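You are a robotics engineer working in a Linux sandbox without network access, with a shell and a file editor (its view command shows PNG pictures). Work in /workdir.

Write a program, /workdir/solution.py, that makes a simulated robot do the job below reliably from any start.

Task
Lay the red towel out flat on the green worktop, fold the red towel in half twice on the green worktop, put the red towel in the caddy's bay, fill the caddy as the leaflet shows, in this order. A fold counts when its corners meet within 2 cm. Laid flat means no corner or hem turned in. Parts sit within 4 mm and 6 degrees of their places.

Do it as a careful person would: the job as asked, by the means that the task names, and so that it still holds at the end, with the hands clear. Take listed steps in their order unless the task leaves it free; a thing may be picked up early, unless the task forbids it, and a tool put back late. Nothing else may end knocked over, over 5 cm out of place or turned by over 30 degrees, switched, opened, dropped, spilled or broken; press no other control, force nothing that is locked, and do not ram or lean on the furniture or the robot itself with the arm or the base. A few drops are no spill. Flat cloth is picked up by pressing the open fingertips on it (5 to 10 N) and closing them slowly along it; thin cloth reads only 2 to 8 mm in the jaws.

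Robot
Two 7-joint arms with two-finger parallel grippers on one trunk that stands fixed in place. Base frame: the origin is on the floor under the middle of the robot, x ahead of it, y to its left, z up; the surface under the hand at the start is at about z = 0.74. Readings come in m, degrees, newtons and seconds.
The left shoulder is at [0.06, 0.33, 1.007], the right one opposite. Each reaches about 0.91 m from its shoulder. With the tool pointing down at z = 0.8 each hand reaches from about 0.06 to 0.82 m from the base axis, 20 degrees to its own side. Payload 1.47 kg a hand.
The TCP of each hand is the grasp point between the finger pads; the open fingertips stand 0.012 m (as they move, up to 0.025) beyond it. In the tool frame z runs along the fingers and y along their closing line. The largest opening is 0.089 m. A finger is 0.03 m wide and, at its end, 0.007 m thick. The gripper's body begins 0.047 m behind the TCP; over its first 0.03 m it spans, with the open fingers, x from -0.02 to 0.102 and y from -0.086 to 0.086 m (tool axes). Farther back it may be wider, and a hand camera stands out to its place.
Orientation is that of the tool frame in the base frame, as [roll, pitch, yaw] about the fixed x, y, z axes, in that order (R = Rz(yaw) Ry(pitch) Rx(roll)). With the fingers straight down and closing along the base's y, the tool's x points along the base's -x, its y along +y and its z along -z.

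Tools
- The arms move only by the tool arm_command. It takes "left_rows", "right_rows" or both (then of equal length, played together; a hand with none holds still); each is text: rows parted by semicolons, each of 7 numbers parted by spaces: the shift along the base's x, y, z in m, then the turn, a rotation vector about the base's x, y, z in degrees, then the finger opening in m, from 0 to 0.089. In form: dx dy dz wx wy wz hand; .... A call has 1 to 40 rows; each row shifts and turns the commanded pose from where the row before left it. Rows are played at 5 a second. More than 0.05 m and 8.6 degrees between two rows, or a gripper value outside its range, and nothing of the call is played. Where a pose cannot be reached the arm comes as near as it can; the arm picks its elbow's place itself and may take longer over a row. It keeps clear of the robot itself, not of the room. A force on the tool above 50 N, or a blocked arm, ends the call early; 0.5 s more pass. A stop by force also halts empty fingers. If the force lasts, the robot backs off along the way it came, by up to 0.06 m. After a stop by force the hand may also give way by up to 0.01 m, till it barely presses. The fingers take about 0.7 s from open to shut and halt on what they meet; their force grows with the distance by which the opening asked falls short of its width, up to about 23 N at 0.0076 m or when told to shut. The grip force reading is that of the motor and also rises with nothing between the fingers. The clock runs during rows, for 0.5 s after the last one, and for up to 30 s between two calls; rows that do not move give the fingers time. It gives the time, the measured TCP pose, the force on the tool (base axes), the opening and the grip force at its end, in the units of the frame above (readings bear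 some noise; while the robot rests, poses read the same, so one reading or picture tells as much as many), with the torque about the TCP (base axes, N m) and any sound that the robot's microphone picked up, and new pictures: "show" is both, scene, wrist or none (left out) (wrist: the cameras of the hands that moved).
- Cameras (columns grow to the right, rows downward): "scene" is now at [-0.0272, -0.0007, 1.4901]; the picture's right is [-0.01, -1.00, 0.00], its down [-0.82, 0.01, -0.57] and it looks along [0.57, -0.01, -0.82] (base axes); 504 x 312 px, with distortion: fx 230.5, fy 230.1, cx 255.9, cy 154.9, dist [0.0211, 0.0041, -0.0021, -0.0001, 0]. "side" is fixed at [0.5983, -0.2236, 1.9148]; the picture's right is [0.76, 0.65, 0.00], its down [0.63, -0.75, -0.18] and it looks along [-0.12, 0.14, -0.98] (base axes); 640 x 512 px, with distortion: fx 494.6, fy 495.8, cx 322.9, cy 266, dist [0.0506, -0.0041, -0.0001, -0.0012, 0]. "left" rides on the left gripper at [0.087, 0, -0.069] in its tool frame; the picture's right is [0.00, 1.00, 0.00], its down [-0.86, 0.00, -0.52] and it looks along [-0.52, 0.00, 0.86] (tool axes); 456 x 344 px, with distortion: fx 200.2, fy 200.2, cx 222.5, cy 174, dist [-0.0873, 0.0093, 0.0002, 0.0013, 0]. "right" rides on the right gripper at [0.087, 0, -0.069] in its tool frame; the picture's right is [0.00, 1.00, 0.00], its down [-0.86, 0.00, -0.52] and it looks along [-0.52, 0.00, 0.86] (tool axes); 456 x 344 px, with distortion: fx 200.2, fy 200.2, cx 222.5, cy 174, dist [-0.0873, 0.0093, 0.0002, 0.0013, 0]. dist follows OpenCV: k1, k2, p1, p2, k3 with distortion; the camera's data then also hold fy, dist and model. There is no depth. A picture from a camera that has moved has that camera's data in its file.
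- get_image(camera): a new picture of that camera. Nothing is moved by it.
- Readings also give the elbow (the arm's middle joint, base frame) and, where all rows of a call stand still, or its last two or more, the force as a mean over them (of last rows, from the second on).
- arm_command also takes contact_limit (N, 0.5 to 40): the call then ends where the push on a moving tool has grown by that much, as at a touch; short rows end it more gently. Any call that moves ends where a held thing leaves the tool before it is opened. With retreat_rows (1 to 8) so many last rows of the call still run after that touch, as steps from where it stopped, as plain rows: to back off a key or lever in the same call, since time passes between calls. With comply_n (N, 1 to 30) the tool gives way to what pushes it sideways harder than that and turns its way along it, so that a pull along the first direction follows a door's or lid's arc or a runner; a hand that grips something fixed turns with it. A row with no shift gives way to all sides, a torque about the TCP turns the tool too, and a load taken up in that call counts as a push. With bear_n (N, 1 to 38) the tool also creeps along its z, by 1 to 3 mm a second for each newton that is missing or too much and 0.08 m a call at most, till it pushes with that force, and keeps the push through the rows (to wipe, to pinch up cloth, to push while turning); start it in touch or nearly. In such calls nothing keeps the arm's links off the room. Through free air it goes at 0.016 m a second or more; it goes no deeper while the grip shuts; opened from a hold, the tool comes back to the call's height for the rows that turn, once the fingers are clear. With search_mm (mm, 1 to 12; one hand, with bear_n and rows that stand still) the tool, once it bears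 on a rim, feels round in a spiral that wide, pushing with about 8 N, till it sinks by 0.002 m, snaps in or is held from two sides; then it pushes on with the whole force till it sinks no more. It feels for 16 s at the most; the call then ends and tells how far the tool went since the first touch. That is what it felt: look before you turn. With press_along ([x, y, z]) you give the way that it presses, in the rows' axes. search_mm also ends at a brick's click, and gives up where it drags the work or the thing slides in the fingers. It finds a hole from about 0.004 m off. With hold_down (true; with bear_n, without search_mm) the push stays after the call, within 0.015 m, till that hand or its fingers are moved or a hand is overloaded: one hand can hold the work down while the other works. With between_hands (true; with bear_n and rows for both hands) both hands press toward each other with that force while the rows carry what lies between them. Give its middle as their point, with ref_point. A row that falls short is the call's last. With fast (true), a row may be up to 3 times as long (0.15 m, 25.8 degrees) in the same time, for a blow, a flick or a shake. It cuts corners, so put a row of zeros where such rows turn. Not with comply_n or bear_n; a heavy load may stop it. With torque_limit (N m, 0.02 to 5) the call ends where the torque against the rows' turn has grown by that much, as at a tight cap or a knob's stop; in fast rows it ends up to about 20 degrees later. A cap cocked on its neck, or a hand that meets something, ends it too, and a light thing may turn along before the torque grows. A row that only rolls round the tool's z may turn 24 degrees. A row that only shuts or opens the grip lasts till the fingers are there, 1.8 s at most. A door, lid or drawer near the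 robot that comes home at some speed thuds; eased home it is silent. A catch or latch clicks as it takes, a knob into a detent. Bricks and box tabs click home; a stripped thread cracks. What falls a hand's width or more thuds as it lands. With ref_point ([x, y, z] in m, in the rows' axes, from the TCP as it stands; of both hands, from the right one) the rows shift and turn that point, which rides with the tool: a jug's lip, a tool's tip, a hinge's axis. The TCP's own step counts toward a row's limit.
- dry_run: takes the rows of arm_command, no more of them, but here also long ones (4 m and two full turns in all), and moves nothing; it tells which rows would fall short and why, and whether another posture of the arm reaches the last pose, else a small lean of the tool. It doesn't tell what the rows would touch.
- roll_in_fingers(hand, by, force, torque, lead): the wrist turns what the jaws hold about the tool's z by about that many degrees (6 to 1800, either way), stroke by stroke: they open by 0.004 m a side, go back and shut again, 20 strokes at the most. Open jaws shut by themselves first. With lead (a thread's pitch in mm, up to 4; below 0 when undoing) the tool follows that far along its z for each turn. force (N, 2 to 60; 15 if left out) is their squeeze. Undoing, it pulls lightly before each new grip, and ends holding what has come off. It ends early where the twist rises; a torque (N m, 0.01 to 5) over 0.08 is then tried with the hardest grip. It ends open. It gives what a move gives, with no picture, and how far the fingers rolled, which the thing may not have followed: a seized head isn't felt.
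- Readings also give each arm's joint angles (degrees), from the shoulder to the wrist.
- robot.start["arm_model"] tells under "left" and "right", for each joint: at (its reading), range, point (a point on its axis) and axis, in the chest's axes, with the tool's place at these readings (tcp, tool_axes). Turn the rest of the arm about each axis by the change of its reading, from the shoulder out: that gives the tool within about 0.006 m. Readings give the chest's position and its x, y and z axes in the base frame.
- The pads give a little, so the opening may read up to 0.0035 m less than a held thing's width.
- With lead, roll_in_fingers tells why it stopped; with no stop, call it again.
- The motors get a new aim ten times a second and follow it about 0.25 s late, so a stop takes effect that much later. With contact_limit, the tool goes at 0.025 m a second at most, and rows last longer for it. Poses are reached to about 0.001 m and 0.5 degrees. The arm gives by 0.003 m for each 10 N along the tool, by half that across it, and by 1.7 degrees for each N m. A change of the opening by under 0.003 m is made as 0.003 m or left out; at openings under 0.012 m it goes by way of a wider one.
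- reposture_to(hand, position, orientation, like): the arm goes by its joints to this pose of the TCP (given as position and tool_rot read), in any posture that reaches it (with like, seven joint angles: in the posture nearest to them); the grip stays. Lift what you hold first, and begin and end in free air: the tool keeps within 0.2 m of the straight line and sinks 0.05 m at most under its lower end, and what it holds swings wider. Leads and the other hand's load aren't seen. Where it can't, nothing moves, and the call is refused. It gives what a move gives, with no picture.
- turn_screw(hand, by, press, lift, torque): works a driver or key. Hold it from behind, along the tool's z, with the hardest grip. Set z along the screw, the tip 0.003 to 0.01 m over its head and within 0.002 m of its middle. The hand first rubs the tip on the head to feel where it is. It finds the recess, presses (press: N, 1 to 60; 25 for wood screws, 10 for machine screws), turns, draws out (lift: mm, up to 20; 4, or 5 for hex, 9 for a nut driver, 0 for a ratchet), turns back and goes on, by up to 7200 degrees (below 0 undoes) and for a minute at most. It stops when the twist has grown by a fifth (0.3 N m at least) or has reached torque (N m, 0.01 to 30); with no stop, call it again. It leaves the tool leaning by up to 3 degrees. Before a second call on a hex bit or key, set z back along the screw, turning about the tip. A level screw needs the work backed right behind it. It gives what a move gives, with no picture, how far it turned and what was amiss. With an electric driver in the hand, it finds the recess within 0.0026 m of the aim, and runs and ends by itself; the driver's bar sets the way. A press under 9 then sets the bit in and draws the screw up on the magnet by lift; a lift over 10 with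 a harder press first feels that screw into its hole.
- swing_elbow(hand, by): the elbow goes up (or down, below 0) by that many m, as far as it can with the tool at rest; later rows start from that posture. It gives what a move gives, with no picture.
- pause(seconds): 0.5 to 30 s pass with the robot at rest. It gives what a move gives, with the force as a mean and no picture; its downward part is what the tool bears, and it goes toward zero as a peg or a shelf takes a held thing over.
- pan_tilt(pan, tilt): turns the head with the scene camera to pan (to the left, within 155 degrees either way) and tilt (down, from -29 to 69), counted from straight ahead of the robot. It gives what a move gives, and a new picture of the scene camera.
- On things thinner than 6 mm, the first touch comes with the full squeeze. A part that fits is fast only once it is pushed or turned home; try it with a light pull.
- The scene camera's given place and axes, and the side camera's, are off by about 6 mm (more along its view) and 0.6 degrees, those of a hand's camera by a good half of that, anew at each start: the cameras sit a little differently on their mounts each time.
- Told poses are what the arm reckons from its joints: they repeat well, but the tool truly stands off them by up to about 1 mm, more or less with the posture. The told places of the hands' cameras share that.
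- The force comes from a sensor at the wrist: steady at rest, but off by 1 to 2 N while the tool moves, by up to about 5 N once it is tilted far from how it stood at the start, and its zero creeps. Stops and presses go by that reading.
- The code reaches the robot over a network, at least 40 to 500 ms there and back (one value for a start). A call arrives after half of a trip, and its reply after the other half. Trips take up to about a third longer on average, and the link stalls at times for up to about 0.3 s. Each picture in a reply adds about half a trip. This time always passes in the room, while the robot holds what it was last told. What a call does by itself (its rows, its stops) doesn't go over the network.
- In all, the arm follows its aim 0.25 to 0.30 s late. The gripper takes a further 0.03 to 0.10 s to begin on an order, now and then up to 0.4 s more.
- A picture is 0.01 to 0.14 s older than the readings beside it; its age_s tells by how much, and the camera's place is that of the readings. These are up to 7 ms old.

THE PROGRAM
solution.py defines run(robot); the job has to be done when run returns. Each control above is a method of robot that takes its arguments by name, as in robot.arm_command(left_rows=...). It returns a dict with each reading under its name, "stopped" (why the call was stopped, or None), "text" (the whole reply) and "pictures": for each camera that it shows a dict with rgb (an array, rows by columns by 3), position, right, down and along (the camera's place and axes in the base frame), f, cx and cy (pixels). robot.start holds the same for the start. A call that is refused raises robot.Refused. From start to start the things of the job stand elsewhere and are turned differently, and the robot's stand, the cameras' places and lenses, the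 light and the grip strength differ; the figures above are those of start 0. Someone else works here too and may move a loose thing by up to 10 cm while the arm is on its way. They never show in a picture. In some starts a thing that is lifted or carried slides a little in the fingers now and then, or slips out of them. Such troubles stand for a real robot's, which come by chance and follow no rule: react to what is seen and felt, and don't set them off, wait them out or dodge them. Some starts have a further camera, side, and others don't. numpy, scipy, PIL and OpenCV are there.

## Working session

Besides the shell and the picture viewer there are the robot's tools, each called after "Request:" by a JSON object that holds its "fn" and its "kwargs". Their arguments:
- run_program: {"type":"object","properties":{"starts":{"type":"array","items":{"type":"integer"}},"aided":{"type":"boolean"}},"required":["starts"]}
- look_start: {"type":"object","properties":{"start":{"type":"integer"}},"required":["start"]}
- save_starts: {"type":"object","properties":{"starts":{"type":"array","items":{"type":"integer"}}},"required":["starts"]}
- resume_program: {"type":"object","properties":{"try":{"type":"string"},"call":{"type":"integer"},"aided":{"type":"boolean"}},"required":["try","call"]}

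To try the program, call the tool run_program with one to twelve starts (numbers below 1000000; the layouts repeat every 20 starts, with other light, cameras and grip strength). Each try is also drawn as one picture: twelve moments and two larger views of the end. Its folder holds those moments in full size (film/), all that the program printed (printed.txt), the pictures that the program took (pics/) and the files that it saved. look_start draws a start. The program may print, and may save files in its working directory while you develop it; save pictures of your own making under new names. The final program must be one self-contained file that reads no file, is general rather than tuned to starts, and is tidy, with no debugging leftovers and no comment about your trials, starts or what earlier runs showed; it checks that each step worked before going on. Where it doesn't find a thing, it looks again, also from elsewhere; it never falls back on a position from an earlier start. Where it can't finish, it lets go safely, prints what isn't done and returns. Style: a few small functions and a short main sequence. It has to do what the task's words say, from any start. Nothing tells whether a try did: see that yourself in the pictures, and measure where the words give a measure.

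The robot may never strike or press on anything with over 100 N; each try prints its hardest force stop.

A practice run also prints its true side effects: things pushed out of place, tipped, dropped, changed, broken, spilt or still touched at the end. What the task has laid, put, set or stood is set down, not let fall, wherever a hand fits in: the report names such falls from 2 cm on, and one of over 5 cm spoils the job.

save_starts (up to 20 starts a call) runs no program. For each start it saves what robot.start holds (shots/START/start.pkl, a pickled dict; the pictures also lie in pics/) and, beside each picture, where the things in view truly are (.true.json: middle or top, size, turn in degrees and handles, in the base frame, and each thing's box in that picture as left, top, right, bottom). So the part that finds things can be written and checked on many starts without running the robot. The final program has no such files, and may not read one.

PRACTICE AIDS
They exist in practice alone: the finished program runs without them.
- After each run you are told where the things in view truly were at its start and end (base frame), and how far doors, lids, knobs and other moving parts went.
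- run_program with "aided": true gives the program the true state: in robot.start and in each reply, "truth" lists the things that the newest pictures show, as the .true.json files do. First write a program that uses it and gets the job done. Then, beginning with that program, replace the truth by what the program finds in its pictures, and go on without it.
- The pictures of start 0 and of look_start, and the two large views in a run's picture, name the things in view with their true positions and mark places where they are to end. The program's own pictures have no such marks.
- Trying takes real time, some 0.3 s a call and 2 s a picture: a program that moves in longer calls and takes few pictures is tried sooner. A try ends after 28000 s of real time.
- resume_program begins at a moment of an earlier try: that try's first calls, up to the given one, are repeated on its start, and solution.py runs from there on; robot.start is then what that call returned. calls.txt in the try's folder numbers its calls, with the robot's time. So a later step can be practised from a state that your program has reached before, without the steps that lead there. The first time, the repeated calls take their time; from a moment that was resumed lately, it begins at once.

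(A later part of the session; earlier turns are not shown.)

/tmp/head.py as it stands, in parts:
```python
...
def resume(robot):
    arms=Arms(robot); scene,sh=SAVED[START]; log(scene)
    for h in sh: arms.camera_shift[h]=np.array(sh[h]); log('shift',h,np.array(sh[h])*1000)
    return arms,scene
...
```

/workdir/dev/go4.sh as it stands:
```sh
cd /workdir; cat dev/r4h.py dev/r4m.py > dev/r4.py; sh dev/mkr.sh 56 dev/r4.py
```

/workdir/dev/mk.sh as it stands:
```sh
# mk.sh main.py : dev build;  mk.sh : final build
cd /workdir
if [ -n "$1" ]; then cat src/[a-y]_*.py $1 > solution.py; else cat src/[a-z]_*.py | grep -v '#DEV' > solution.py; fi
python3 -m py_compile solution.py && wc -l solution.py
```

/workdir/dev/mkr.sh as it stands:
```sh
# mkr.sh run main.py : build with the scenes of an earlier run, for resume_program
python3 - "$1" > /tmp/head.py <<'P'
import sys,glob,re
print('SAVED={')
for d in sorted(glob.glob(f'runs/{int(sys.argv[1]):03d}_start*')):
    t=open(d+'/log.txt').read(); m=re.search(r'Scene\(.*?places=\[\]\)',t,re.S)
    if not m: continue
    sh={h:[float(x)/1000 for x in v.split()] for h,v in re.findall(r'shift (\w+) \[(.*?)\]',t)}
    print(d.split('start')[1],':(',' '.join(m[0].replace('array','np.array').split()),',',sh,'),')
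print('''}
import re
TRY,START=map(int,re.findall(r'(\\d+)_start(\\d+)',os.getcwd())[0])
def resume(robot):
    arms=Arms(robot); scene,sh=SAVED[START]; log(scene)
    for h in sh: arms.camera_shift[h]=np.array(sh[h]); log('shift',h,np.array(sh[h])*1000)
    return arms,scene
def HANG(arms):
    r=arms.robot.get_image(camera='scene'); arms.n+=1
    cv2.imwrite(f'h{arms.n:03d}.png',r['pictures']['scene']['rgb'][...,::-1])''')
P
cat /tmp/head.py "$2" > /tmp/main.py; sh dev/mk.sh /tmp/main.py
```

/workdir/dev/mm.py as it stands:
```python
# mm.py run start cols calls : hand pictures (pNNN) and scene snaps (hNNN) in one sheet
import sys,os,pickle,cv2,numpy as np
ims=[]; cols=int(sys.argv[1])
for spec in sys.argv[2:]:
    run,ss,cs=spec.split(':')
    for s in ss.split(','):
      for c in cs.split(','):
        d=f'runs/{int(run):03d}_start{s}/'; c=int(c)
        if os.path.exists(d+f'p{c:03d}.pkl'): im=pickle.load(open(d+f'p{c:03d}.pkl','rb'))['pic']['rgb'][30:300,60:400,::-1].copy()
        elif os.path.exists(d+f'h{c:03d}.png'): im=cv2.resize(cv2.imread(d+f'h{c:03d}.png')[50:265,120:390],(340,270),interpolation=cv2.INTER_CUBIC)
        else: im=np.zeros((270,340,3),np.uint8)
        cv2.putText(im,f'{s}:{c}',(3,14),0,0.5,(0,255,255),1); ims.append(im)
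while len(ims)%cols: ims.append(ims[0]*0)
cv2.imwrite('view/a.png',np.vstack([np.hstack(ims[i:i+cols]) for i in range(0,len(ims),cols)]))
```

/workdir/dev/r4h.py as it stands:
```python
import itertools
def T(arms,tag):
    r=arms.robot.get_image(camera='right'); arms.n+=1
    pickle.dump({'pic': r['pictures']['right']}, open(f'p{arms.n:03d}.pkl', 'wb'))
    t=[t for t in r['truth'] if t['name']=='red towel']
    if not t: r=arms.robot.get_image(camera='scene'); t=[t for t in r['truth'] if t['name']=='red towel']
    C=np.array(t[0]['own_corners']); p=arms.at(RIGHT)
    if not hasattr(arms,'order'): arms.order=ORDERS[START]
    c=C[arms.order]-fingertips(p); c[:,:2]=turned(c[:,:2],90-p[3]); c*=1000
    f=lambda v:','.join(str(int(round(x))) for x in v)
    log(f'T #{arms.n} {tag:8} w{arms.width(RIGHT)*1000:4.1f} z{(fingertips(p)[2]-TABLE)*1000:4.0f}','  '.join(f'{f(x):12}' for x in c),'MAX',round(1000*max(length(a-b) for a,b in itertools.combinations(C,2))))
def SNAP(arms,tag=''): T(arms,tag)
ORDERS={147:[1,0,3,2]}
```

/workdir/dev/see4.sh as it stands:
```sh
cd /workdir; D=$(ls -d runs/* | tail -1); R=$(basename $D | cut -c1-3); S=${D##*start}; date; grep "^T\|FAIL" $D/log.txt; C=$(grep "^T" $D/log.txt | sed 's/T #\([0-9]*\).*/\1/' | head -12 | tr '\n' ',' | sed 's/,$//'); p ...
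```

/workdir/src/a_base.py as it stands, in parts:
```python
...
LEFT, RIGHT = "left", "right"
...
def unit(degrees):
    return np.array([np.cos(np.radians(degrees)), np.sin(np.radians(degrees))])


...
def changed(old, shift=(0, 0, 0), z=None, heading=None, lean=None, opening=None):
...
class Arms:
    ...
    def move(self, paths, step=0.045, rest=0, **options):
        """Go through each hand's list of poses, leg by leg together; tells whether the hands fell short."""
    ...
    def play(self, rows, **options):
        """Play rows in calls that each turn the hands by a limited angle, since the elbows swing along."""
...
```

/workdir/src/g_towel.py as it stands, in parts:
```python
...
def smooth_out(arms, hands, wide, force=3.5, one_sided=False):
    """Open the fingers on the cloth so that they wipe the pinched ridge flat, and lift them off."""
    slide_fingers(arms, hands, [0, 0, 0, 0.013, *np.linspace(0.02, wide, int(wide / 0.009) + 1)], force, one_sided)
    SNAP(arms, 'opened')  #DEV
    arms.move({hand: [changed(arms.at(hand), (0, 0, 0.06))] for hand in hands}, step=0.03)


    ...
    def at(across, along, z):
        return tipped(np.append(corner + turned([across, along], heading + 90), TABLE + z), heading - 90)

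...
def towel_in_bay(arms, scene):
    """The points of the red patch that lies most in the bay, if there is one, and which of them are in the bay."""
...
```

Request:
{"fn": "run_program", "kwargs": {"starts": [186,187,188,189,190,191,192,193,194,195,196,197], "aided": true}}

```text
start 186: the program ran to its end; ended at 330 s after 142 calls; force stops 0; side effects: none; picture: runs/066_start186/film.png
truly, at the start (base frame, m): red towel middle [0.547, 0.381, 0.757], its own corners [[0.506, 0.434, 0.741], [0.43, 0.304, 0.741], [0.553, 0.224, 0.741], [0.695, 0.439, 0.741]], 35% lying open; green worktop top [0.56, -0.05, 0.74], turned 90.0 degrees; caddy's bay top [0.463, -0.212, 0.746], turned -89.0 degrees; barbecue caddy middle [0.463, -0.246, 0.757], turned -89.0 degrees; ketchup bottle middle [0.455, -0.509, 0.818], turned 122.0 degrees; mustard bottle middle [0.391, -0.653, 0.818], turned -141.0 degrees; salt pot middle [0.473, -0.661, 0.781], turned -30.0 degrees; pepper pot middle [0.572, -0.514, 0.781], turned 95.0 degrees
truly, at the end (base frame, m): red towel middle [0.468, -0.24, 0.755], its own corners [[0.566, -0.276, 0.75], [0.572, -0.27, 0.76], [0.571, -0.272, 0.749], [0.562, -0.267, 0.748]], 22% lying open; green worktop top [0.56, -0.05, 0.74], turned 90.0 degrees; caddy's bay top [0.463, -0.212, 0.746], turned -89.0 degrees; barbecue caddy middle [0.463, -0.246, 0.757], turned -89.0 degrees; ketchup bottle middle [0.455, -0.509, 0.818], turned 122.0 degrees; mustard bottle middle [0.391, -0.653, 0.818], turned -141.0 degrees; salt pot middle [0.473, -0.661, 0.781], turned -30.0 degrees; pepper pot middle [0.572, -0.514, 0.781], turned 95.0 degrees; leaflet middle [0.734, -0.39, 0.873], turned -90.0 degrees

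start 187: the program ran to its end; ended at 263 s after 116 calls; force stops 0; side effects: none; picture: runs/066_start187/film.png
truly, at the start (base frame, m): red towel middle [0.484, 0.405, 0.76], its own corners [[0.425, 0.471, 0.741], [0.392, 0.336, 0.752], [0.519, 0.285, 0.741], [0.594, 0.481, 0.741]], 29% lying open; green worktop top [0.46, 0.05, 0.74], turned 90.0 degrees; caddy's bay top [0.34, -0.209, 0.746], turned -91.0 degrees; barbecue caddy middle [0.339, -0.243, 0.757], turned -91.0 degrees; ketchup bottle middle [0.371, -0.457, 0.818], turned 166.0 degrees; mustard bottle middle [0.236, -0.434, 0.818], turned 91.0 degrees; salt pot middle [0.444, -0.472, 0.781], turned 55.0 degrees; pepper pot middle [0.329, -0.525, 0.781], turned 179.0 degrees; leaflet middle [0.608, -0.285, 0.873], turned -89.0 degrees
truly, at the end (base frame, m): red towel middle [0.339, -0.224, 0.754], its own corners [[0.442, -0.246, 0.748], [0.43, -0.23, 0.75], [0.44, -0.262, 0.75], [0.445, -0.258, 0.755]], 23% lying open; green worktop top [0.46, 0.05, 0.74], turned 90.0 degrees; caddy's bay top [0.34, -0.209, 0.746], turned -91.0 degrees; barbecue caddy middle [0.339, -0.243, 0.757], turned -91.0 degrees; ketchup bottle middle [0.371, -0.457, 0.818], turned 166.0 degrees; mustard bottle middle [0.236, -0.434, 0.818], turned 91.0 degrees; salt pot middle [0.444, -0.472, 0.781], turned 55.0 degrees; pepper pot middle [0.329, -0.525, 0.781], turned 179.0 degrees; leaflet middle [0.608, -0.285, 0.873], turned -89.0 degrees

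start 188: the program ran to its end; ended at 318 s after 136 calls; force stops 0; side effects: none; picture: runs/066_start188/film.png
truly, at the start (base frame, m): red towel middle [0.552, 0.279, 0.759], its own corners [[0.498, 0.333, 0.741], [0.463, 0.2, 0.741], [0.589, 0.159, 0.741], [0.71, 0.315, 0.741]], 30% lying open; green worktop top [0.61, -0.1, 0.74], turned 90.0 degrees; caddy's bay top [0.525, -0.334, 0.746], turned -180.0 degrees; barbecue caddy middle [0.491, -0.335, 0.757], turned -180.0 degrees; ketchup bottle middle [0.471, -0.525, 0.818], turned -9.0 degrees; mustard bottle middle [0.595, -0.568, 0.818], turned 14.0 degrees; salt pot middle [0.638, -0.655, 0.781], turned 160.0 degrees; pepper pot middle [0.428, -0.629, 0.781], turned 45.0 degrees
truly, at the end (base frame, m): red towel middle [0.51, -0.331, 0.754], its own corners [[0.478, -0.431, 0.747], [0.485, -0.438, 0.75], [0.494, -0.436, 0.748], [0.51, -0.42, 0.751]], 23% lying open; green worktop top [0.61, -0.1, 0.74], turned 90.0 degrees; caddy's bay top [0.525, -0.334, 0.746], turned -180.0 degrees; barbecue caddy middle [0.491, -0.335, 0.757], turned -180.0 degrees; ketchup bottle middle [0.471, -0.525, 0.818], turned -9.0 degrees; mustard bottle middle [0.595, -0.568, 0.818], turned 14.0 degrees; salt pot middle [0.638, -0.655, 0.781], turned 160.0 degrees; pepper pot middle [0.428, -0.629, 0.781], turned 45.0 degrees; leaflet middle [0.783, -0.49, 0.873], turned -90.0 degrees

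start 189: the program ran to its end; ended at 460 s after 208 calls; force stops 0; side effects: none; picture: runs/066_start189/film.png
truly, at the start (base frame, m): red towel middle [0.417, 0.258, 0.759], its own corners [[0.351, 0.309, 0.741], [0.337, 0.15, 0.741], [0.509, 0.174, 0.741], [0.535, 0.375, 0.741]], 32% lying open; green worktop top [0.46, -0.1, 0.74], turned 90.0 degrees; caddy's bay top [0.346, -0.265, 0.746], turned -87.0 degrees; barbecue caddy middle [0.347, -0.299, 0.757], turned -87.0 degrees; ketchup bottle middle [0.308, -0.537, 0.818], turned 100.0 degrees; mustard bottle middle [0.375, -0.609, 0.818], turned 76.0 degrees; salt pot middle [0.482, -0.538, 0.781], turned 148.0 degrees; pepper pot middle [0.326, -0.692, 0.781], turned 61.0 degrees; leaflet middle [0.634, -0.44, 0.873], turned -90.0 degrees
truly, at the end (base frame, m): red towel middle [0.35, -0.278, 0.753], its own corners [[0.457, -0.312, 0.754], [0.456, -0.307, 0.751], [0.461, -0.32, 0.748], [0.457, -0.322, 0.747]], 24% lying open; green worktop top [0.46, -0.1, 0.74], turned 90.0 degrees; caddy's bay top [0.346, -0.265, 0.746], turned -87.0 degrees; barbecue caddy middle [0.347, -0.299, 0.757], turned -87.0 degrees; ketchup bottle middle [0.308, -0.537, 0.818], turned 100.0 degrees; mustard bottle middle [0.375, -0.609, 0.818], turned 76.0 degrees; salt pot middle [0.482, -0.538, 0.781], turned 148.0 degrees; pepper pot middle [0.326, -0.692, 0.781], turned 61.0 degrees; leaflet middle [0.634, -0.44, 0.873], turned -90.0 degrees

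start 190: the program ran to its end; ended at 407 s after 164 calls; force stops 0; side effects: none; picture: runs/066_start190/film.png
truly, at the start (base frame, m): red towel middle [0.553, 0.316, 0.758], its own corners [[0.49, 0.349, 0.741], [0.478, 0.201, 0.742], [0.646, 0.228, 0.741], [0.682, 0.421, 0.741]], 33% lying open; green worktop top [0.61, -0.1, 0.74], turned 90.0 degrees; caddy's bay top [0.501, -0.291, 0.746], turned -94.0 degrees; barbecue caddy middle [0.498, -0.325, 0.757], turned -94.0 degrees; ketchup bottle middle [0.406, -0.661, 0.818], turned 102.0 degrees; mustard bottle middle [0.494, -0.584, 0.818], turned -156.0 degrees; salt pot middle [0.634, -0.575, 0.781], turned -107.0 degrees; pepper pot middle [0.655, -0.66, 0.781], turned -117.0 degrees
truly, at the end (base frame, m): red towel middle [0.501, -0.312, 0.754], its own corners [[0.596, -0.358, 0.75], [0.6, -0.353, 0.752], [0.601, -0.341, 0.749], [0.597, -0.327, 0.753]], 23% lying open; green worktop top [0.61, -0.1, 0.74], turned 90.0 degrees; caddy's bay top [0.501, -0.291, 0.746], turned -94.0 degrees; barbecue caddy middle [0.498, -0.325, 0.757], turned -94.0 degrees; ketchup bottle middle [0.406, -0.661, 0.818], turned 102.0 degrees; mustard bottle middle [0.494, -0.584, 0.818], turned -156.0 degrees; salt pot middle [0.634, -0.575, 0.781], turned -107.0 degrees; pepper pot middle [0.655, -0.66, 0.781], turned -117.0 degrees; leaflet middle [0.768, -0.32, 0.873], turned -92.0 degrees

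start 191: the program ran to its end; ended at 493 s after 198 calls; force stops 0; side effects: none; picture: runs/066_start191/film.png
truly, at the start (base frame, m): red towel middle [0.485, 0.474, 0.756], its own corners [[0.452, 0.539, 0.741], [0.383, 0.419, 0.745], [0.487, 0.331, 0.741], [0.667, 0.466, 0.741]], 36% lying open; green worktop top [0.51, 0.0, 0.74], turned 90.0 degrees; caddy's bay top [0.401, -0.184, 0.746], turned -95.0 degrees; barbecue caddy middle [0.398, -0.218, 0.757], turned -95.0 degrees; ketchup bottle middle [0.387, -0.423, 0.818], turned -17.0 degrees; mustard bottle middle [0.404, -0.585, 0.818], turned -141.0 degrees; salt pot middle [0.503, -0.452, 0.781], turned -97.0 degrees; pepper pot middle [0.494, -0.591, 0.781], turned -114.0 degrees
truly, at the end (base frame, m): red towel middle [0.37, -0.199, 0.76], its own corners [[0.513, -0.243, 0.754], [0.478, -0.246, 0.747], [0.448, -0.231, 0.747], [0.408, -0.242, 0.747]], 22% lying open; green worktop top [0.51, 0.0, 0.74], turned 90.0 degrees; caddy's bay top [0.401, -0.184, 0.746], turned -95.0 degrees; barbecue caddy middle [0.398, -0.218, 0.757], turned -95.0 degrees; ketchup bottle middle [0.387, -0.423, 0.818], turned -17.0 degrees; mustard bottle middle [0.404, -0.585, 0.818], turned -141.0 degrees; salt pot middle [0.503, -0.452, 0.781], turned -97.0 degrees; pepper pot middle [0.494, -0.591, 0.781], turned -114.0 degrees; leaflet middle [0.684, -0.34, 0.873], turned -90.0 degrees

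start 192: the program ran to its end; ended at 315 s after 144 calls; force stops 0; side effects: none; picture: runs/066_start192/film.png
truly, at the start (base frame, m): red towel middle [0.523, 0.395, 0.756], its own corners [[0.462, 0.449, 0.741], [0.446, 0.302, 0.741], [0.613, 0.292, 0.741], [0.666, 0.489, 0.741]], 34% lying open; green worktop top [0.56, 0.05, 0.74], turned 90.0 degrees; caddy's bay top [0.456, -0.18, 0.746], turned -93.0 degrees; barbecue caddy middle [0.454, -0.214, 0.757], turned -93.0 degrees; ketchup bottle middle [0.444, -0.554, 0.818], turned -80.0 degrees; mustard bottle middle [0.433, -0.45, 0.818], turned 172.0 degrees; salt pot middle [0.536, -0.424, 0.781], turned -120.0 degrees; pepper pot middle [0.327, -0.501, 0.781], turned -82.0 degrees; leaflet middle [0.73, -0.274, 0.873], turned -90.0 degrees
truly, at the end (base frame, m): red towel middle [0.441, -0.195, 0.754], its own corners [[0.561, -0.232, 0.747], [0.519, -0.249, 0.752], [0.531, -0.26, 0.749], [0.526, -0.259, 0.747]], 25% lying open; green worktop top [0.56, 0.05, 0.74], turned 90.0 degrees; caddy's bay top [0.456, -0.18, 0.746], turned -93.0 degrees; barbecue caddy middle [0.454, -0.214, 0.757], turned -93.0 degrees; ketchup bottle middle [0.444, -0.554, 0.818], turned -80.0 degrees; mustard bottle middle [0.433, -0.45, 0.818], turned 172.0 degrees; salt pot middle [0.536, -0.424, 0.781], turned -120.0 degrees; pepper pot middle [0.327, -0.501, 0.781], turned -82.0 degrees; leaflet middle [0.73, -0.274, 0.873], turned -90.0 degrees

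start 193: the program ran to its end; ended at 363 s after 166 calls; force stops 0; side effects: none; picture: runs/066_start193/film.png
truly, at the start (base frame, m): red towel middle [0.636, 0.329, 0.757], its own corners [[0.572, 0.376, 0.741], [0.568, 0.236, 0.741], [0.712, 0.213, 0.741], [0.807, 0.415, 0.741]], 35% lying open; green worktop top [0.66, -0.05, 0.74], turned 90.0 degrees; caddy's bay top [0.568, -0.23, 0.746], turned -97.0 degrees; barbecue caddy middle [0.564, -0.263, 0.757], turned -97.0 degrees; ketchup bottle middle [0.502, -0.673, 0.818], turned -18.0 degrees; mustard bottle middle [0.445, -0.602, 0.818], turned -175.0 degrees; salt pot middle [0.657, -0.513, 0.781], turned -95.0 degrees; pepper pot middle [0.431, -0.471, 0.781], turned -17.0 degrees
truly, at the end (base frame, m): red towel middle [0.572, -0.252, 0.752], its own corners [[0.667, -0.312, 0.755], [0.666, -0.31, 0.754], [0.664, -0.32, 0.748], [0.661, -0.319, 0.747]], 24% lying open; green worktop top [0.66, -0.05, 0.74], turned 90.0 degrees; caddy's bay top [0.568, -0.23, 0.746], turned -97.0 degrees; barbecue caddy middle [0.564, -0.263, 0.757], turned -97.0 degrees; ketchup bottle middle [0.502, -0.673, 0.818], turned -18.0 degrees; mustard bottle middle [0.445, -0.602, 0.818], turned -175.0 degrees; salt pot middle [0.657, -0.513, 0.781], turned -95.0 degrees; pepper pot middle [0.431, -0.471, 0.781], turned -17.0 degrees; leaflet middle [0.834, -0.39, 0.873], turned -90.0 degrees

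start 194: the program ran to its end; ended at 274 s after 115 calls; force stops 0; side effects: none; picture: runs/066_start194/film.png
truly, at the start (base frame, m): red towel middle [0.505, 0.402, 0.757], its own corners [[0.456, 0.449, 0.741], [0.416, 0.357, 0.75], [0.579, 0.285, 0.741], [0.656, 0.476, 0.741]], 33% lying open; green worktop top [0.51, -0.05, 0.74], turned 90.0 degrees; caddy's bay top [0.404, -0.221, 0.746], turned -102.0 degrees; barbecue caddy middle [0.397, -0.254, 0.757], turned -102.0 degrees; ketchup bottle middle [0.288, -0.48, 0.818], turned -152.0 degrees; mustard bottle middle [0.402, -0.519, 0.818], turned -57.0 degrees; salt pot middle [0.321, -0.585, 0.781], turned -44.0 degrees; pepper pot middle [0.436, -0.624, 0.781], turned 158.0 degrees; leaflet middle [0.682, -0.356, 0.873], turned -90.0 degrees
truly, at the end (base frame, m): red towel middle [0.399, -0.232, 0.752], its own corners [[0.499, -0.298, 0.748], [0.491, -0.294, 0.747], [0.497, -0.307, 0.749], [0.498, -0.3, 0.749]], 25% lying open; green worktop top [0.51, -0.05, 0.74], turned 90.0 degrees; caddy's bay top [0.404, -0.221, 0.746], turned -102.0 degrees; barbecue caddy middle [0.397, -0.254, 0.757], turned -102.0 degrees; ketchup bottle middle [0.288, -0.48, 0.818], turned -152.0 degrees; mustard bottle middle [0.402, -0.519, 0.818], turned -57.0 degrees; salt pot middle [0.321, -0.585, 0.781], turned -44.0 degrees; pepper pot middle [0.436, -0.624, 0.781], turned 158.0 degrees; leaflet middle [0.682, -0.356, 0.873], turned -90.0 degrees

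start 195: the program ran to its end; ended at 245 s after 112 calls; force stops 0; side effects: none; picture: runs/066_start195/film.png
truly, at the start (base frame, m): red towel middle [0.66, 0.312, 0.757], its own corners [[0.624, 0.391, 0.741], [0.568, 0.255, 0.742], [0.686, 0.185, 0.741], [0.804, 0.343, 0.741]], 31% lying open; green worktop top [0.66, -0.1, 0.74], turned 90.0 degrees; caddy's bay top [0.541, -0.271, 0.746], turned -91.0 degrees; barbecue caddy middle [0.541, -0.305, 0.757], turned -91.0 degrees; ketchup bottle middle [0.502, -0.676, 0.818], turned -179.0 degrees; mustard bottle middle [0.548, -0.515, 0.818], turned -57.0 degrees; salt pot middle [0.647, -0.497, 0.781], turned -50.0 degrees; pepper pot middle [0.47, -0.562, 0.781], turned 12.0 degrees; leaflet middle [0.822, -0.41, 0.873], turned -89.0 degrees
truly, at the end (base frame, m): red towel middle [0.546, -0.296, 0.755], its own corners [[0.649, -0.334, 0.748], [0.638, -0.335, 0.75], [0.646, -0.338, 0.759], [0.647, -0.334, 0.756]], 24% lying open; green worktop top [0.66, -0.1, 0.74], turned 90.0 degrees; caddy's bay top [0.541, -0.271, 0.746], turned -91.0 degrees; barbecue caddy middle [0.541, -0.305, 0.757], turned -91.0 degrees; ketchup bottle middle [0.502, -0.676, 0.818], turned -179.0 degrees; mustard bottle middle [0.548, -0.515, 0.818], turned -57.0 degrees; salt pot middle [0.647, -0.497, 0.781], turned -50.0 degrees; pepper pot middle [0.47, -0.562, 0.781], turned 12.0 degrees; leaflet middle [0.822, -0.41, 0.873], turned -89.0 degrees

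start 196: the program ran to its end; ended at 261 s after 111 calls; force stops 0; side effects: none; picture: runs/066_start196/film.png
truly, at the start (base frame, m): red towel middle [0.639, 0.382, 0.758], its own corners [[0.588, 0.443, 0.741], [0.545, 0.331, 0.763], [0.663, 0.239, 0.741], [0.792, 0.429, 0.741]], 32% lying open; green worktop top [0.61, -0.05, 0.74], turned 90.0 degrees; caddy's bay top [0.513, -0.273, 0.746], turned -85.0 degrees; barbecue caddy middle [0.517, -0.307, 0.757], turned -85.0 degrees; ketchup bottle middle [0.494, -0.508, 0.818], turned -4.0 degrees; mustard bottle middle [0.412, -0.576, 0.818], turned 18.0 degrees; salt pot middle [0.559, -0.549, 0.781], turned 13.0 degrees; pepper pot middle [0.569, -0.629, 0.781], turned -60.0 degrees; leaflet middle [0.784, -0.39, 0.873], turned -90.0 degrees
truly, at the end (base frame, m): red towel middle [0.515, -0.271, 0.753], its own corners [[0.633, -0.301, 0.748], [0.624, -0.286, 0.747], [0.63, -0.279, 0.751], [0.631, -0.273, 0.751]], 25% lying open; green worktop top [0.61, -0.05, 0.74], turned 90.0 degrees; caddy's bay top [0.513, -0.273, 0.746], turned -85.0 degrees; barbecue caddy middle [0.517, -0.307, 0.757], turned -85.0 degrees; ketchup bottle middle [0.494, -0.508, 0.818], turned -4.0 degrees; mustard bottle middle [0.412, -0.576, 0.818], turned 18.0 degrees; salt pot middle [0.559, -0.549, 0.781], turned 13.0 degrees; pepper pot middle [0.569, -0.629, 0.781], turned -60.0 degrees; leaflet middle [0.784, -0.39, 0.873], turned -90.0 degrees

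start 197: the program ran to its end; ended at 278 s after 112 calls; force stops 0; side effects: none; picture: runs/066_start197/film.png
truly, at the start (base frame, m): red towel middle [0.529, 0.376, 0.759], its own corners [[0.499, 0.439, 0.741], [0.441, 0.332, 0.773], [0.554, 0.245, 0.741], [0.669, 0.412, 0.741]], 29% lying open; green worktop top [0.61, -0.05, 0.74], turned 90.0 degrees; caddy's bay top [0.503, -0.246, 0.746], turned -94.0 degrees; barbecue caddy middle [0.5, -0.28, 0.757], turned -94.0 degrees; ketchup bottle middle [0.553, -0.493, 0.818], turned -137.0 degrees; mustard bottle middle [0.378, -0.523, 0.818], turned -136.0 degrees; salt pot middle [0.608, -0.574, 0.781], turned -27.0 degrees; pepper pot middle [0.529, -0.592, 0.781], turned 21.0 degrees; leaflet middle [0.779, -0.423, 0.873], turned -90.0 degrees
truly, at the end (base frame, m): red towel middle [0.508, -0.258, 0.753], its own corners [[0.616, -0.304, 0.747], [0.605, -0.302, 0.747], [0.61, -0.313, 0.747], [0.615, -0.307, 0.747]], 24% lying open; green worktop top [0.61, -0.05, 0.74], turned 90.0 degrees; caddy's bay top [0.503, -0.246, 0.746], turned -94.0 degrees; barbecue caddy middle [0.5, -0.279, 0.757], turned -94.0 degrees; ketchup bottle middle [0.553, -0.493, 0.818], turned -137.0 degrees; mustard bottle middle [0.378, -0.523, 0.818], turned -136.0 degrees; salt pot middle [0.608, -0.574, 0.781], turned -27.0 degrees; pepper pot middle [0.529, -0.592, 0.781], turned 21.0 degrees; leaflet middle [0.779, -0.423, 0.873], turned -90.0 degrees
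```

```bash
cd /workdir; python3 dev/t28.py 66 | grep -v corner | cut -c1-200; python3 dev/t41.py 66 | sed 's/  */ /g'
```

```text
186 f60.7 scrape#41 f3.1 sk2.7 tugs5 shear4,1 p24,24 F1 2,2|2,2 p24,31 
   #123 stack 153,226 -9,8|3,2 halves 4,0 MAX 12 p127 shu7 LB0.08 rai17 han17 in 21 ope20 bay 4434 0 #142 stowed MAX 16 | END MAX 16 
187 f3.6 sk0.6 tugs3 shear1,1 p24,24 F1 -2,-2|-4,-1 p24,27 
   #97 stack 153,222 -2,-2|8,-5 halves -1,-2 MAX 10 p84 shu14 LB0.1 rai15 han13 in 13 ope29 bay 5515 0 #116 stowed MAX 34 | END MAX 34 
188 f3.0 sk1.0 tugs5 shear2,0 p24,24 F1 1,-1|6,0 p24,24 REC 
   #117 stack 154,224 -7,8|6,-1 halves 0,4 MAX 12 p88 shu11 LB0.04 rai11 han10 in 9 ope34 bay 5652 0 #136 stowed MAX 34 | END MAX 34 
189 f24.5 scrape#47 f49.5 scrape#93 REC f5.5 sk-8.2 sk-1.8 sk0.3 tugs6 shear1,0 p24,24 F1 3,0|6,1 p24,24 
   #189 stack 155,225 -1,-1|4,0 halves 2,0 MAX 12 p121 shu15 LB0.21 rai21 han20 in 21 ope17 bay 5505 0 #208 stowed MAX 16 | END MAX 16 
190 f46.0 scrape#43 f3.4 sk-7.9 sk-2.1 sk0.4 tugs5 shear2,0 p36,23 F1 2,1|5,0 p23,29 
   #146 stack 155,223 -13,10|4,-1 halves 2,4 MAX 16 p88 shu15 LB0.06 rai15 han16 in 16 ope22 bay 5508 0 #164 stowed MAX 31 | END MAX 31 
191 f29.7 scrape#49 f21.4 scrape#86 f5.5 sk-3.6 sk-2.8 sk1.0 tugs6 shear3,-1 p23,23 F1 5,2|1,0 p23,23 
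   #177 stack 159,233 9,-35|2,1 halves 8,-19 MAX 39 p50 shu39 LB0.0 rai145 han225 in 97 ope101 bay 4818 0 #198 stowed MAX 105 | END MAX 105 
192 f31.1 scrape#43 f3.5 sk0.4 tugs5 shear4,-1 p25,25 F1 3,1|3,-2 p25,25 
   #125 stack 162,231 6,-46|3,-1 halves 6,-14 MAX 46 p65 shu49 LB0.0 rai48 han48 in 50 ope46 bay 6170 0 #144 stowed MAX 46 | END MAX 46 
193 f31.5 scrape#42 f3.7 sk-8.5 sk-4.5 sk-1.0 sk-1.3 tugs3 shear-1,-2 p24,24 F1 2,-1|3,-1 p24,28 
   #145 stack 154,221 -1,-3|3,-1 halves 4,1 MAX 7 p84 shu11 LB0.06 rai15 han14 in 14 ope13 bay 5358 0 #166 stowed MAX 12 | END MAX 12 
194 f6.0 sk7.1 tugs3 shear8,5 p24,24 F1 -5,-5|-8,-5 p24,24 
   #94 stack 155,227 -6,-4|6,-3 halves 0,2 MAX 7 p132 shu10 LB0.08 rai10 han9 in 10 ope14 bay 6151 0 #115 stowed MAX 14 | END MAX 14 
195 f4.4 sk5.6 tugs3 shear5,4 p24,24 F1 -6,-1|-7,-5 p24,24 
   #94 stack 156,226 -6,-2|4,-3 halves -4,0 MAX 9 p128 shu14 LB0.03 rai18 han19 in 21 ope18 bay 5643 0 #112 stowed MAX 12 | END MAX 12 
196 f4.7 sk1.0 tugs3 shear0,0 p23,23 F1 -7,-1|-3,-2 p23,23 
   #93 stack 161,230 -7,-1|4,-2 halves -10,8 MAX 18 p121 shu18 LB0.11 rai18 han17 in 22 ope29 bay 6260 0 #111 stowed MAX 28 | END MAX 28 
197 f4.2 sk3.9 tugs3 shear6,6 p23,28 F1 -5,-3|-2,-3 p23,28 
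   #93 stack 153,224 -5,-3|7,-4 halves 2,-4 MAX 10 p136 shu9 LB0.0 rai11 han11 in 9 ope23 bay 5804 0 #112 stowed MAX 12 | END MAX 12 
066 186 c3 sh -17,-14 F1 -2,-2 |-2,-2 taken 9,-14,-56 4,-19,-57 L -2,-1 > -3,-2 | rel -8,5,4 2,-3,6 | stack 3,2 -7,5 2,-3 12
066 187 c1 sh -3,-3 F1 -2,-2 |-4,-1 taken 8,-16,-53 7,-20,-54 L -2,-1 > -2,-2 | rel -8,2,3 2,-4,3 | stack 2,2 -4,1 4,-4 10
066 188 c3 sh 5,7 F1 -6,0 |-1,1 taken 14,-13,-53 5,-14,-56 L -6,0 > -6,1 | rel 0,-1,3 7,-9,3 | stack 6,-1 0,-1 7,-9 12
066 189 c3 sh 15,16 F1 -6,-1 |-3,0 taken 10,-13,-54 -2,-19,-54 L -5,0 > -4,0 | rel 0,0,3 5,-21,22 | stack 4,0 0,0 1,1 12
066 190 c3 sh -8,-6 F1 -5,0 |-2,-1 taken 10,-16,-53 5,-19,-56 L -5,0 > -4,1 | rel -6,0,3 6,-10,4 | stack 4,-1 -6,0 7,-10 16
066 191 c3 sh 6,10 F1 -1,0 |-5,-2 taken 8,-6,-58 -5,-15,-53 L -1,0 > -1,0 | rel -5,-3,5 -1,-14,13 | stack 2,1 -3,2 -12,37 39
066 192 c3 sh -16,-11 F1 -3,2 |-3,-1 taken 12,-10,-53 11,-12,-54 L -3,2 > -3,1 | rel -2,-12,4 2,-14,4 | stack 3,-1 -1,-10 -7,36 46
066 193 c3 sh -1,0 F1 -3,1 |-2,1 taken 11,-9,-54 10,-11,-54 L -3,2 > -4,1 | rel -1,-12,3 5,-15,4 | stack 3,-1 -3,-3 -2,0 7
066 194 c1 sh -10,-14 F1 -5,-5 |-8,-5 taken 12,-18,-52 11,-22,-53 L -6,-6 > -6,-5 | rel 0,6,3 5,3,3 | stack 6,4 0,6 6,3 7
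066 195 c1 sh -3,-4 F1 -6,-1 |-7,-5 taken 5,-8,-57 -2,-16,-54 L -5,-2 > -5,-2 | rel -4,2,3 0,-5,5 | stack 6,2 -3,2 1,-1 9
066 196 c1 sh -12,-12 F1 -7,-1 |-3,-2 taken 11,-15,-50 10,-16,-51 L -7,-1 > -7,-1 | rel -11,10,4 -7,6,7 | stack 7,1 -9,9 -5,7 18
066 197 c1 sh -10,-11 F1 -5,-3 |-2,-3 taken 13,-18,-49 12,-21,-51 L -5,-4 > -5,-3 | rel -1,1,4 6,-3,3 | stack 5,3 1,0 8,-4 10
```

```bash
cd /workdir; sed -n '/^stack/,$p' runs/066_start187/log.txt | cut -c1-150; tail -12 runs/066_start187/calls.txt | cut -c1-120; python3 dev/mm.py 4 66:187,188,190,196:116 66:188:136 66:190:164 66:196:111 66:186:142 66:197:112 >/dev/null; python3 dev/mm.py 4 66:187:116 66:188:136 66:190:164 66:196:111 66:186:142 66:197:112 66:193:166 66:194:115
```

```text
stack [153.149 221.802]
#98 t=234.1 (4.7) R [0.376 0.15  0.829] [88  0  0] F[0.0, 0.4, -0.3] w0.0888 j[ 22  36  41 101 -28  54 -14] 
#99 look right [[419, 172, 742], [417, 170, 741], [421, 166, 743], [413, 171, 745]] 0.26
drift [-1.379 -4.891] 0.95
#100 t=235.5 (1.4) R [0.376 0.151 0.771] [88  0  0] F[0.2, 0.6, 0.1] w0.0888 j[ 25  42  37 101 -32  48 -11] 
#101 t=239.1 (3.6) R [0.418 0.156 0.769] [89  0  1] F[-3.8, 1.0, 18.4] w0.0084 j[ 25  46  36  93 -32  50 -16] 
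pinched [0.0084]
#102 snap [[420, 172, 749], [420, 166, 742], [422, 170, 746], [421, 174, 754]] shut
#103 t=240.6 swing right [0.206 0.129 0.172] [0.171 0.156 0.188] None
#104 t=241.9 (1.3) R [0.419 0.148 0.785] [88  0  0] F[0.2, -0.1, -0.1] w0.0084 j[ 38  39  18  95 -15  48 -26] 
#105 t=244.0 (2.1) R [0.418 0.156 0.869] [89  0  1] F[0.1, 0.2, -0.6] w0.0084 j[ 37  32  21  91 -12  59 -28] 
#106 look right [[420, 173, 850], [419, 166, 842], [421, 170, 846], [421, 174, 854]] 0.14
left behind 0.1
#107 snap [[420, 173, 850], [419, 166, 842], [421, 170, 846], [421, 174, 854]] raised
#108 t=249.7 (5.7) R [ 0.237 -0.227  1.027] [-1  2  0] F[0.1, 0.6, -0.2] w0.008 j[  8 -61  14 150  12  88  15] 
#109 snap [[253, -229, 1008], [249, -229, 1000], [251, -231, 1005], [254, -230, 1012]] hanging
#110 t=255.7 (6.0) R [ 0.417 -0.262  0.778] [-1  8  0] F[0.2, 0.0, 1.1] w0.008 j[-21   0  32 157  -7  15  18] 
#111 snap [[433, -264, 762], [430, -263, 753], [432, -265, 758], [434, -264, 765]] in bay
#112 t=259.3 (3.6) R [ 0.418 -0.222  0.771] [-1  8  0] F[0.3, 0.1, 0.6] w0.0796 j[-17   4  32 155 -18  15  32] 
#113 snap [[443, -247, 748], [430, -230, 750], [439, -258, 748], [444, -255, 753]] opened
#114 t=260.7 (1.4) R [ 0.417 -0.222  0.831] [-1  8  0] F[0.6, -0.1, 0.7] w0.0796 j[-15 -10  34 154   6  27  14] 
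#115 t=263.0 (2.3) R [ 0.31  -0.209  0.985] [ 0 12  0] F[0.5, 0.4, 0.4] w0.0884 j[  0 -56  24 156  18  66  10] 
#116 look right [[442, -246, 748], [430, -230, 750], [440, -262, 750], [445, -258, 755]] 0.23
bay 5515 0
stowed
105 244.0 s arm_command
106 244.2 s get_image
107 244.5 s get_image
108 249.7 s arm_command
109 249.8 s get_image
110 255.7 s arm_command
111 255.9 s get_image
112 259.3 s arm_command
113 259.5 s get_image
114 260.7 s arm_command
115 263.0 s arm_command
116 263.2 s get_image
```

View /workdir/view/a.png

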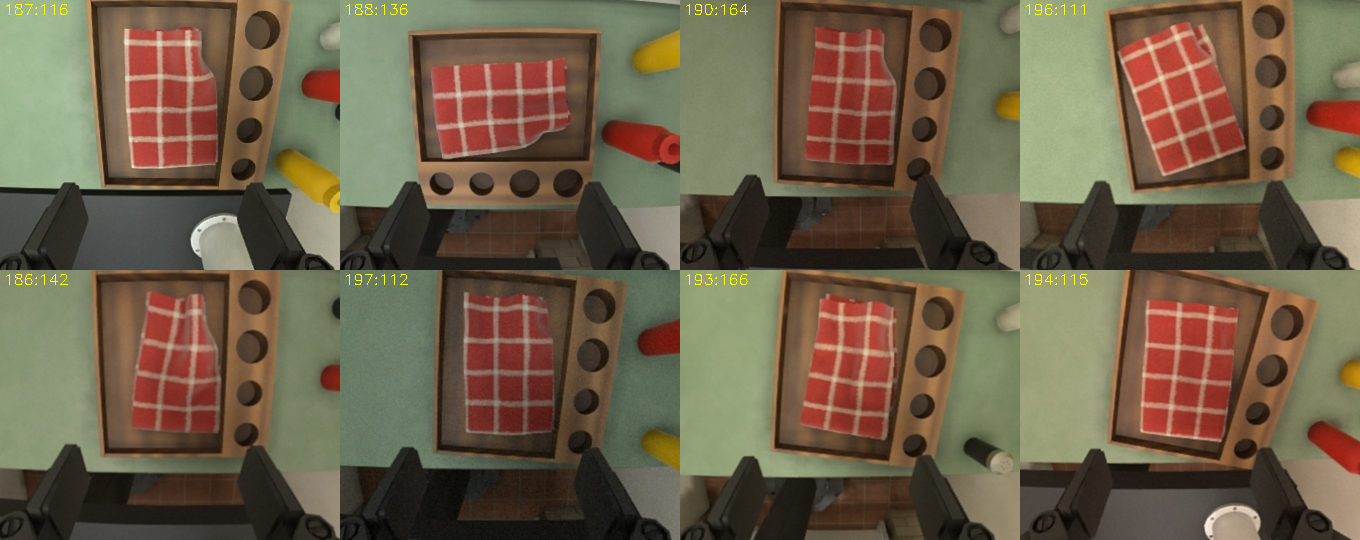

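```bash
cd /workdir; sed -i 's/^ORDERS=.*/ORDERS={147:[1,0,3,2],187:[1,0,3,2]}/' dev/r4h.py; sed -i 's/mkr.sh 56/mkr.sh 66/' dev/go4.sh; cat > dev/r4m.py <<'P'
def run(robot):
    arms,scene=resume(robot)
    arms.opening[RIGHT]=0
    base=arms.at(RIGHT); T(arms,'in bay')
    smooth_out(arms,[RIGHT],0.08,4,True); T(arms,'clear')
    left=unit(base[3]+90)
    for off in (0.045,0.033,0.021,0.009):
        over=changed(base,(*(off*left),0.035))
        arms.move({RIGHT:[changed(over,opening=0)]},rest=1)
        arms.move({RIGHT:[changed(base,(*(off*left),0.002))]},0.012)
        arms.play({RIGHT:[[0]*7]*3},bear_n=5); T(arms,f'pat{off*1000:.0f}')
        arms.move({RIGHT:[over]})
    T(arms,'up')
    scene=scene._replace(caddy=np.array([0.339,-0.243,269.0]))
    towel_in_bay(arms,scene); T(arms,'end')
P
sh dev/go4.sh
```

```text
1491 solution.py
```

Request:
{"fn": "resume_program", "kwargs": {"try": "066_start187", "call": 111, "aided": true}}

```text
start 187: the program ran to its end; ended at 285 s after 29 calls; force stops 0; side effects: none; picture: runs/067_start187/film.png
truly, at the start (base frame, m): red towel middle [0.484, 0.405, 0.76], its own corners [[0.425, 0.471, 0.741], [0.392, 0.336, 0.752], [0.519, 0.285, 0.741], [0.594, 0.481, 0.741]], 29% lying open; green worktop top [0.46, 0.05, 0.74], turned 90.0 degrees; caddy's bay top [0.34, -0.209, 0.746], turned -91.0 degrees; barbecue caddy middle [0.339, -0.243, 0.757], turned -91.0 degrees; ketchup bottle middle [0.371, -0.457, 0.818], turned 166.0 degrees; mustard bottle middle [0.236, -0.434, 0.818], turned 91.0 degrees; salt pot middle [0.444, -0.472, 0.781], turned 55.0 degrees; pepper pot middle [0.329, -0.525, 0.781], turned 179.0 degrees; leaflet middle [0.608, -0.285, 0.873], turned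 -89.0 degrees
truly, at the end (base frame, m): red towel middle [0.341, -0.225, 0.752], its own corners [[0.449, -0.28, 0.747], [0.424, -0.237, 0.747], [0.444, -0.292, 0.747], [0.448, -0.282, 0.748]], 25% lying open; green worktop top [0.46, 0.05, 0.74], turned 90.0 degrees; caddy's bay top [0.34, -0.209, 0.746], turned -91.0 degrees; barbecue caddy middle [0.339, -0.243, 0.757], turned -91.0 degrees; ketchup bottle middle [0.371, -0.457, 0.818], turned 166.0 degrees; mustard bottle middle [0.236, -0.434, 0.818], turned 91.0 degrees; salt pot middle [0.444, -0.472, 0.781], turned 55.0 degrees; pepper pot middle [0.329, -0.525, 0.781], turned 179.0 degrees; leaflet middle [0.608, -0.285, 0.873], turned -89.0 degrees
```

```bash
cd /workdir; bash dev/see4.sh
```

```text
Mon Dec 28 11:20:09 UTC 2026
T #1 in bay   w 8.0 z  14 1,10,-1       2,13,8        3,14,12       3,12,4       MAX 14
T #3 opened   w79.6 z   6 9,9,4         25,20,1       32,22,7       36,17,2      MAX 29
T #5 clear    w79.6 z  66 9,9,-56       24,21,-58     35,24,-51     39,19,-57    MAX 32
T #9 pat45    w 0.0 z  12 15,9,-3       47,26,-5      47,26,-4      58,23,-5     MAX 45
T #14 pat33    w 0.0 z  12 4,8,-4        45,28,-5      45,27,-3      56,23,-5     MAX 54
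T #19 pat21    w 0.0 z  12 -5,3,-5       37,28,-5      38,27,-4      48,24,-5     MAX 58
T #24 pat9     w 0.0 z  12 -16,1,-5      27,27,-5      29,26,-4      39,23,-3     MAX 59
T #26 up       w 0.0 z  47 -16,4,-40     27,30,-40     29,29,-39     39,25,-40    MAX 59
T #29 end      w88.8 z 220 28,110,-213   71,135,-213   73,134,-212   83,130,-213  MAX 59
```

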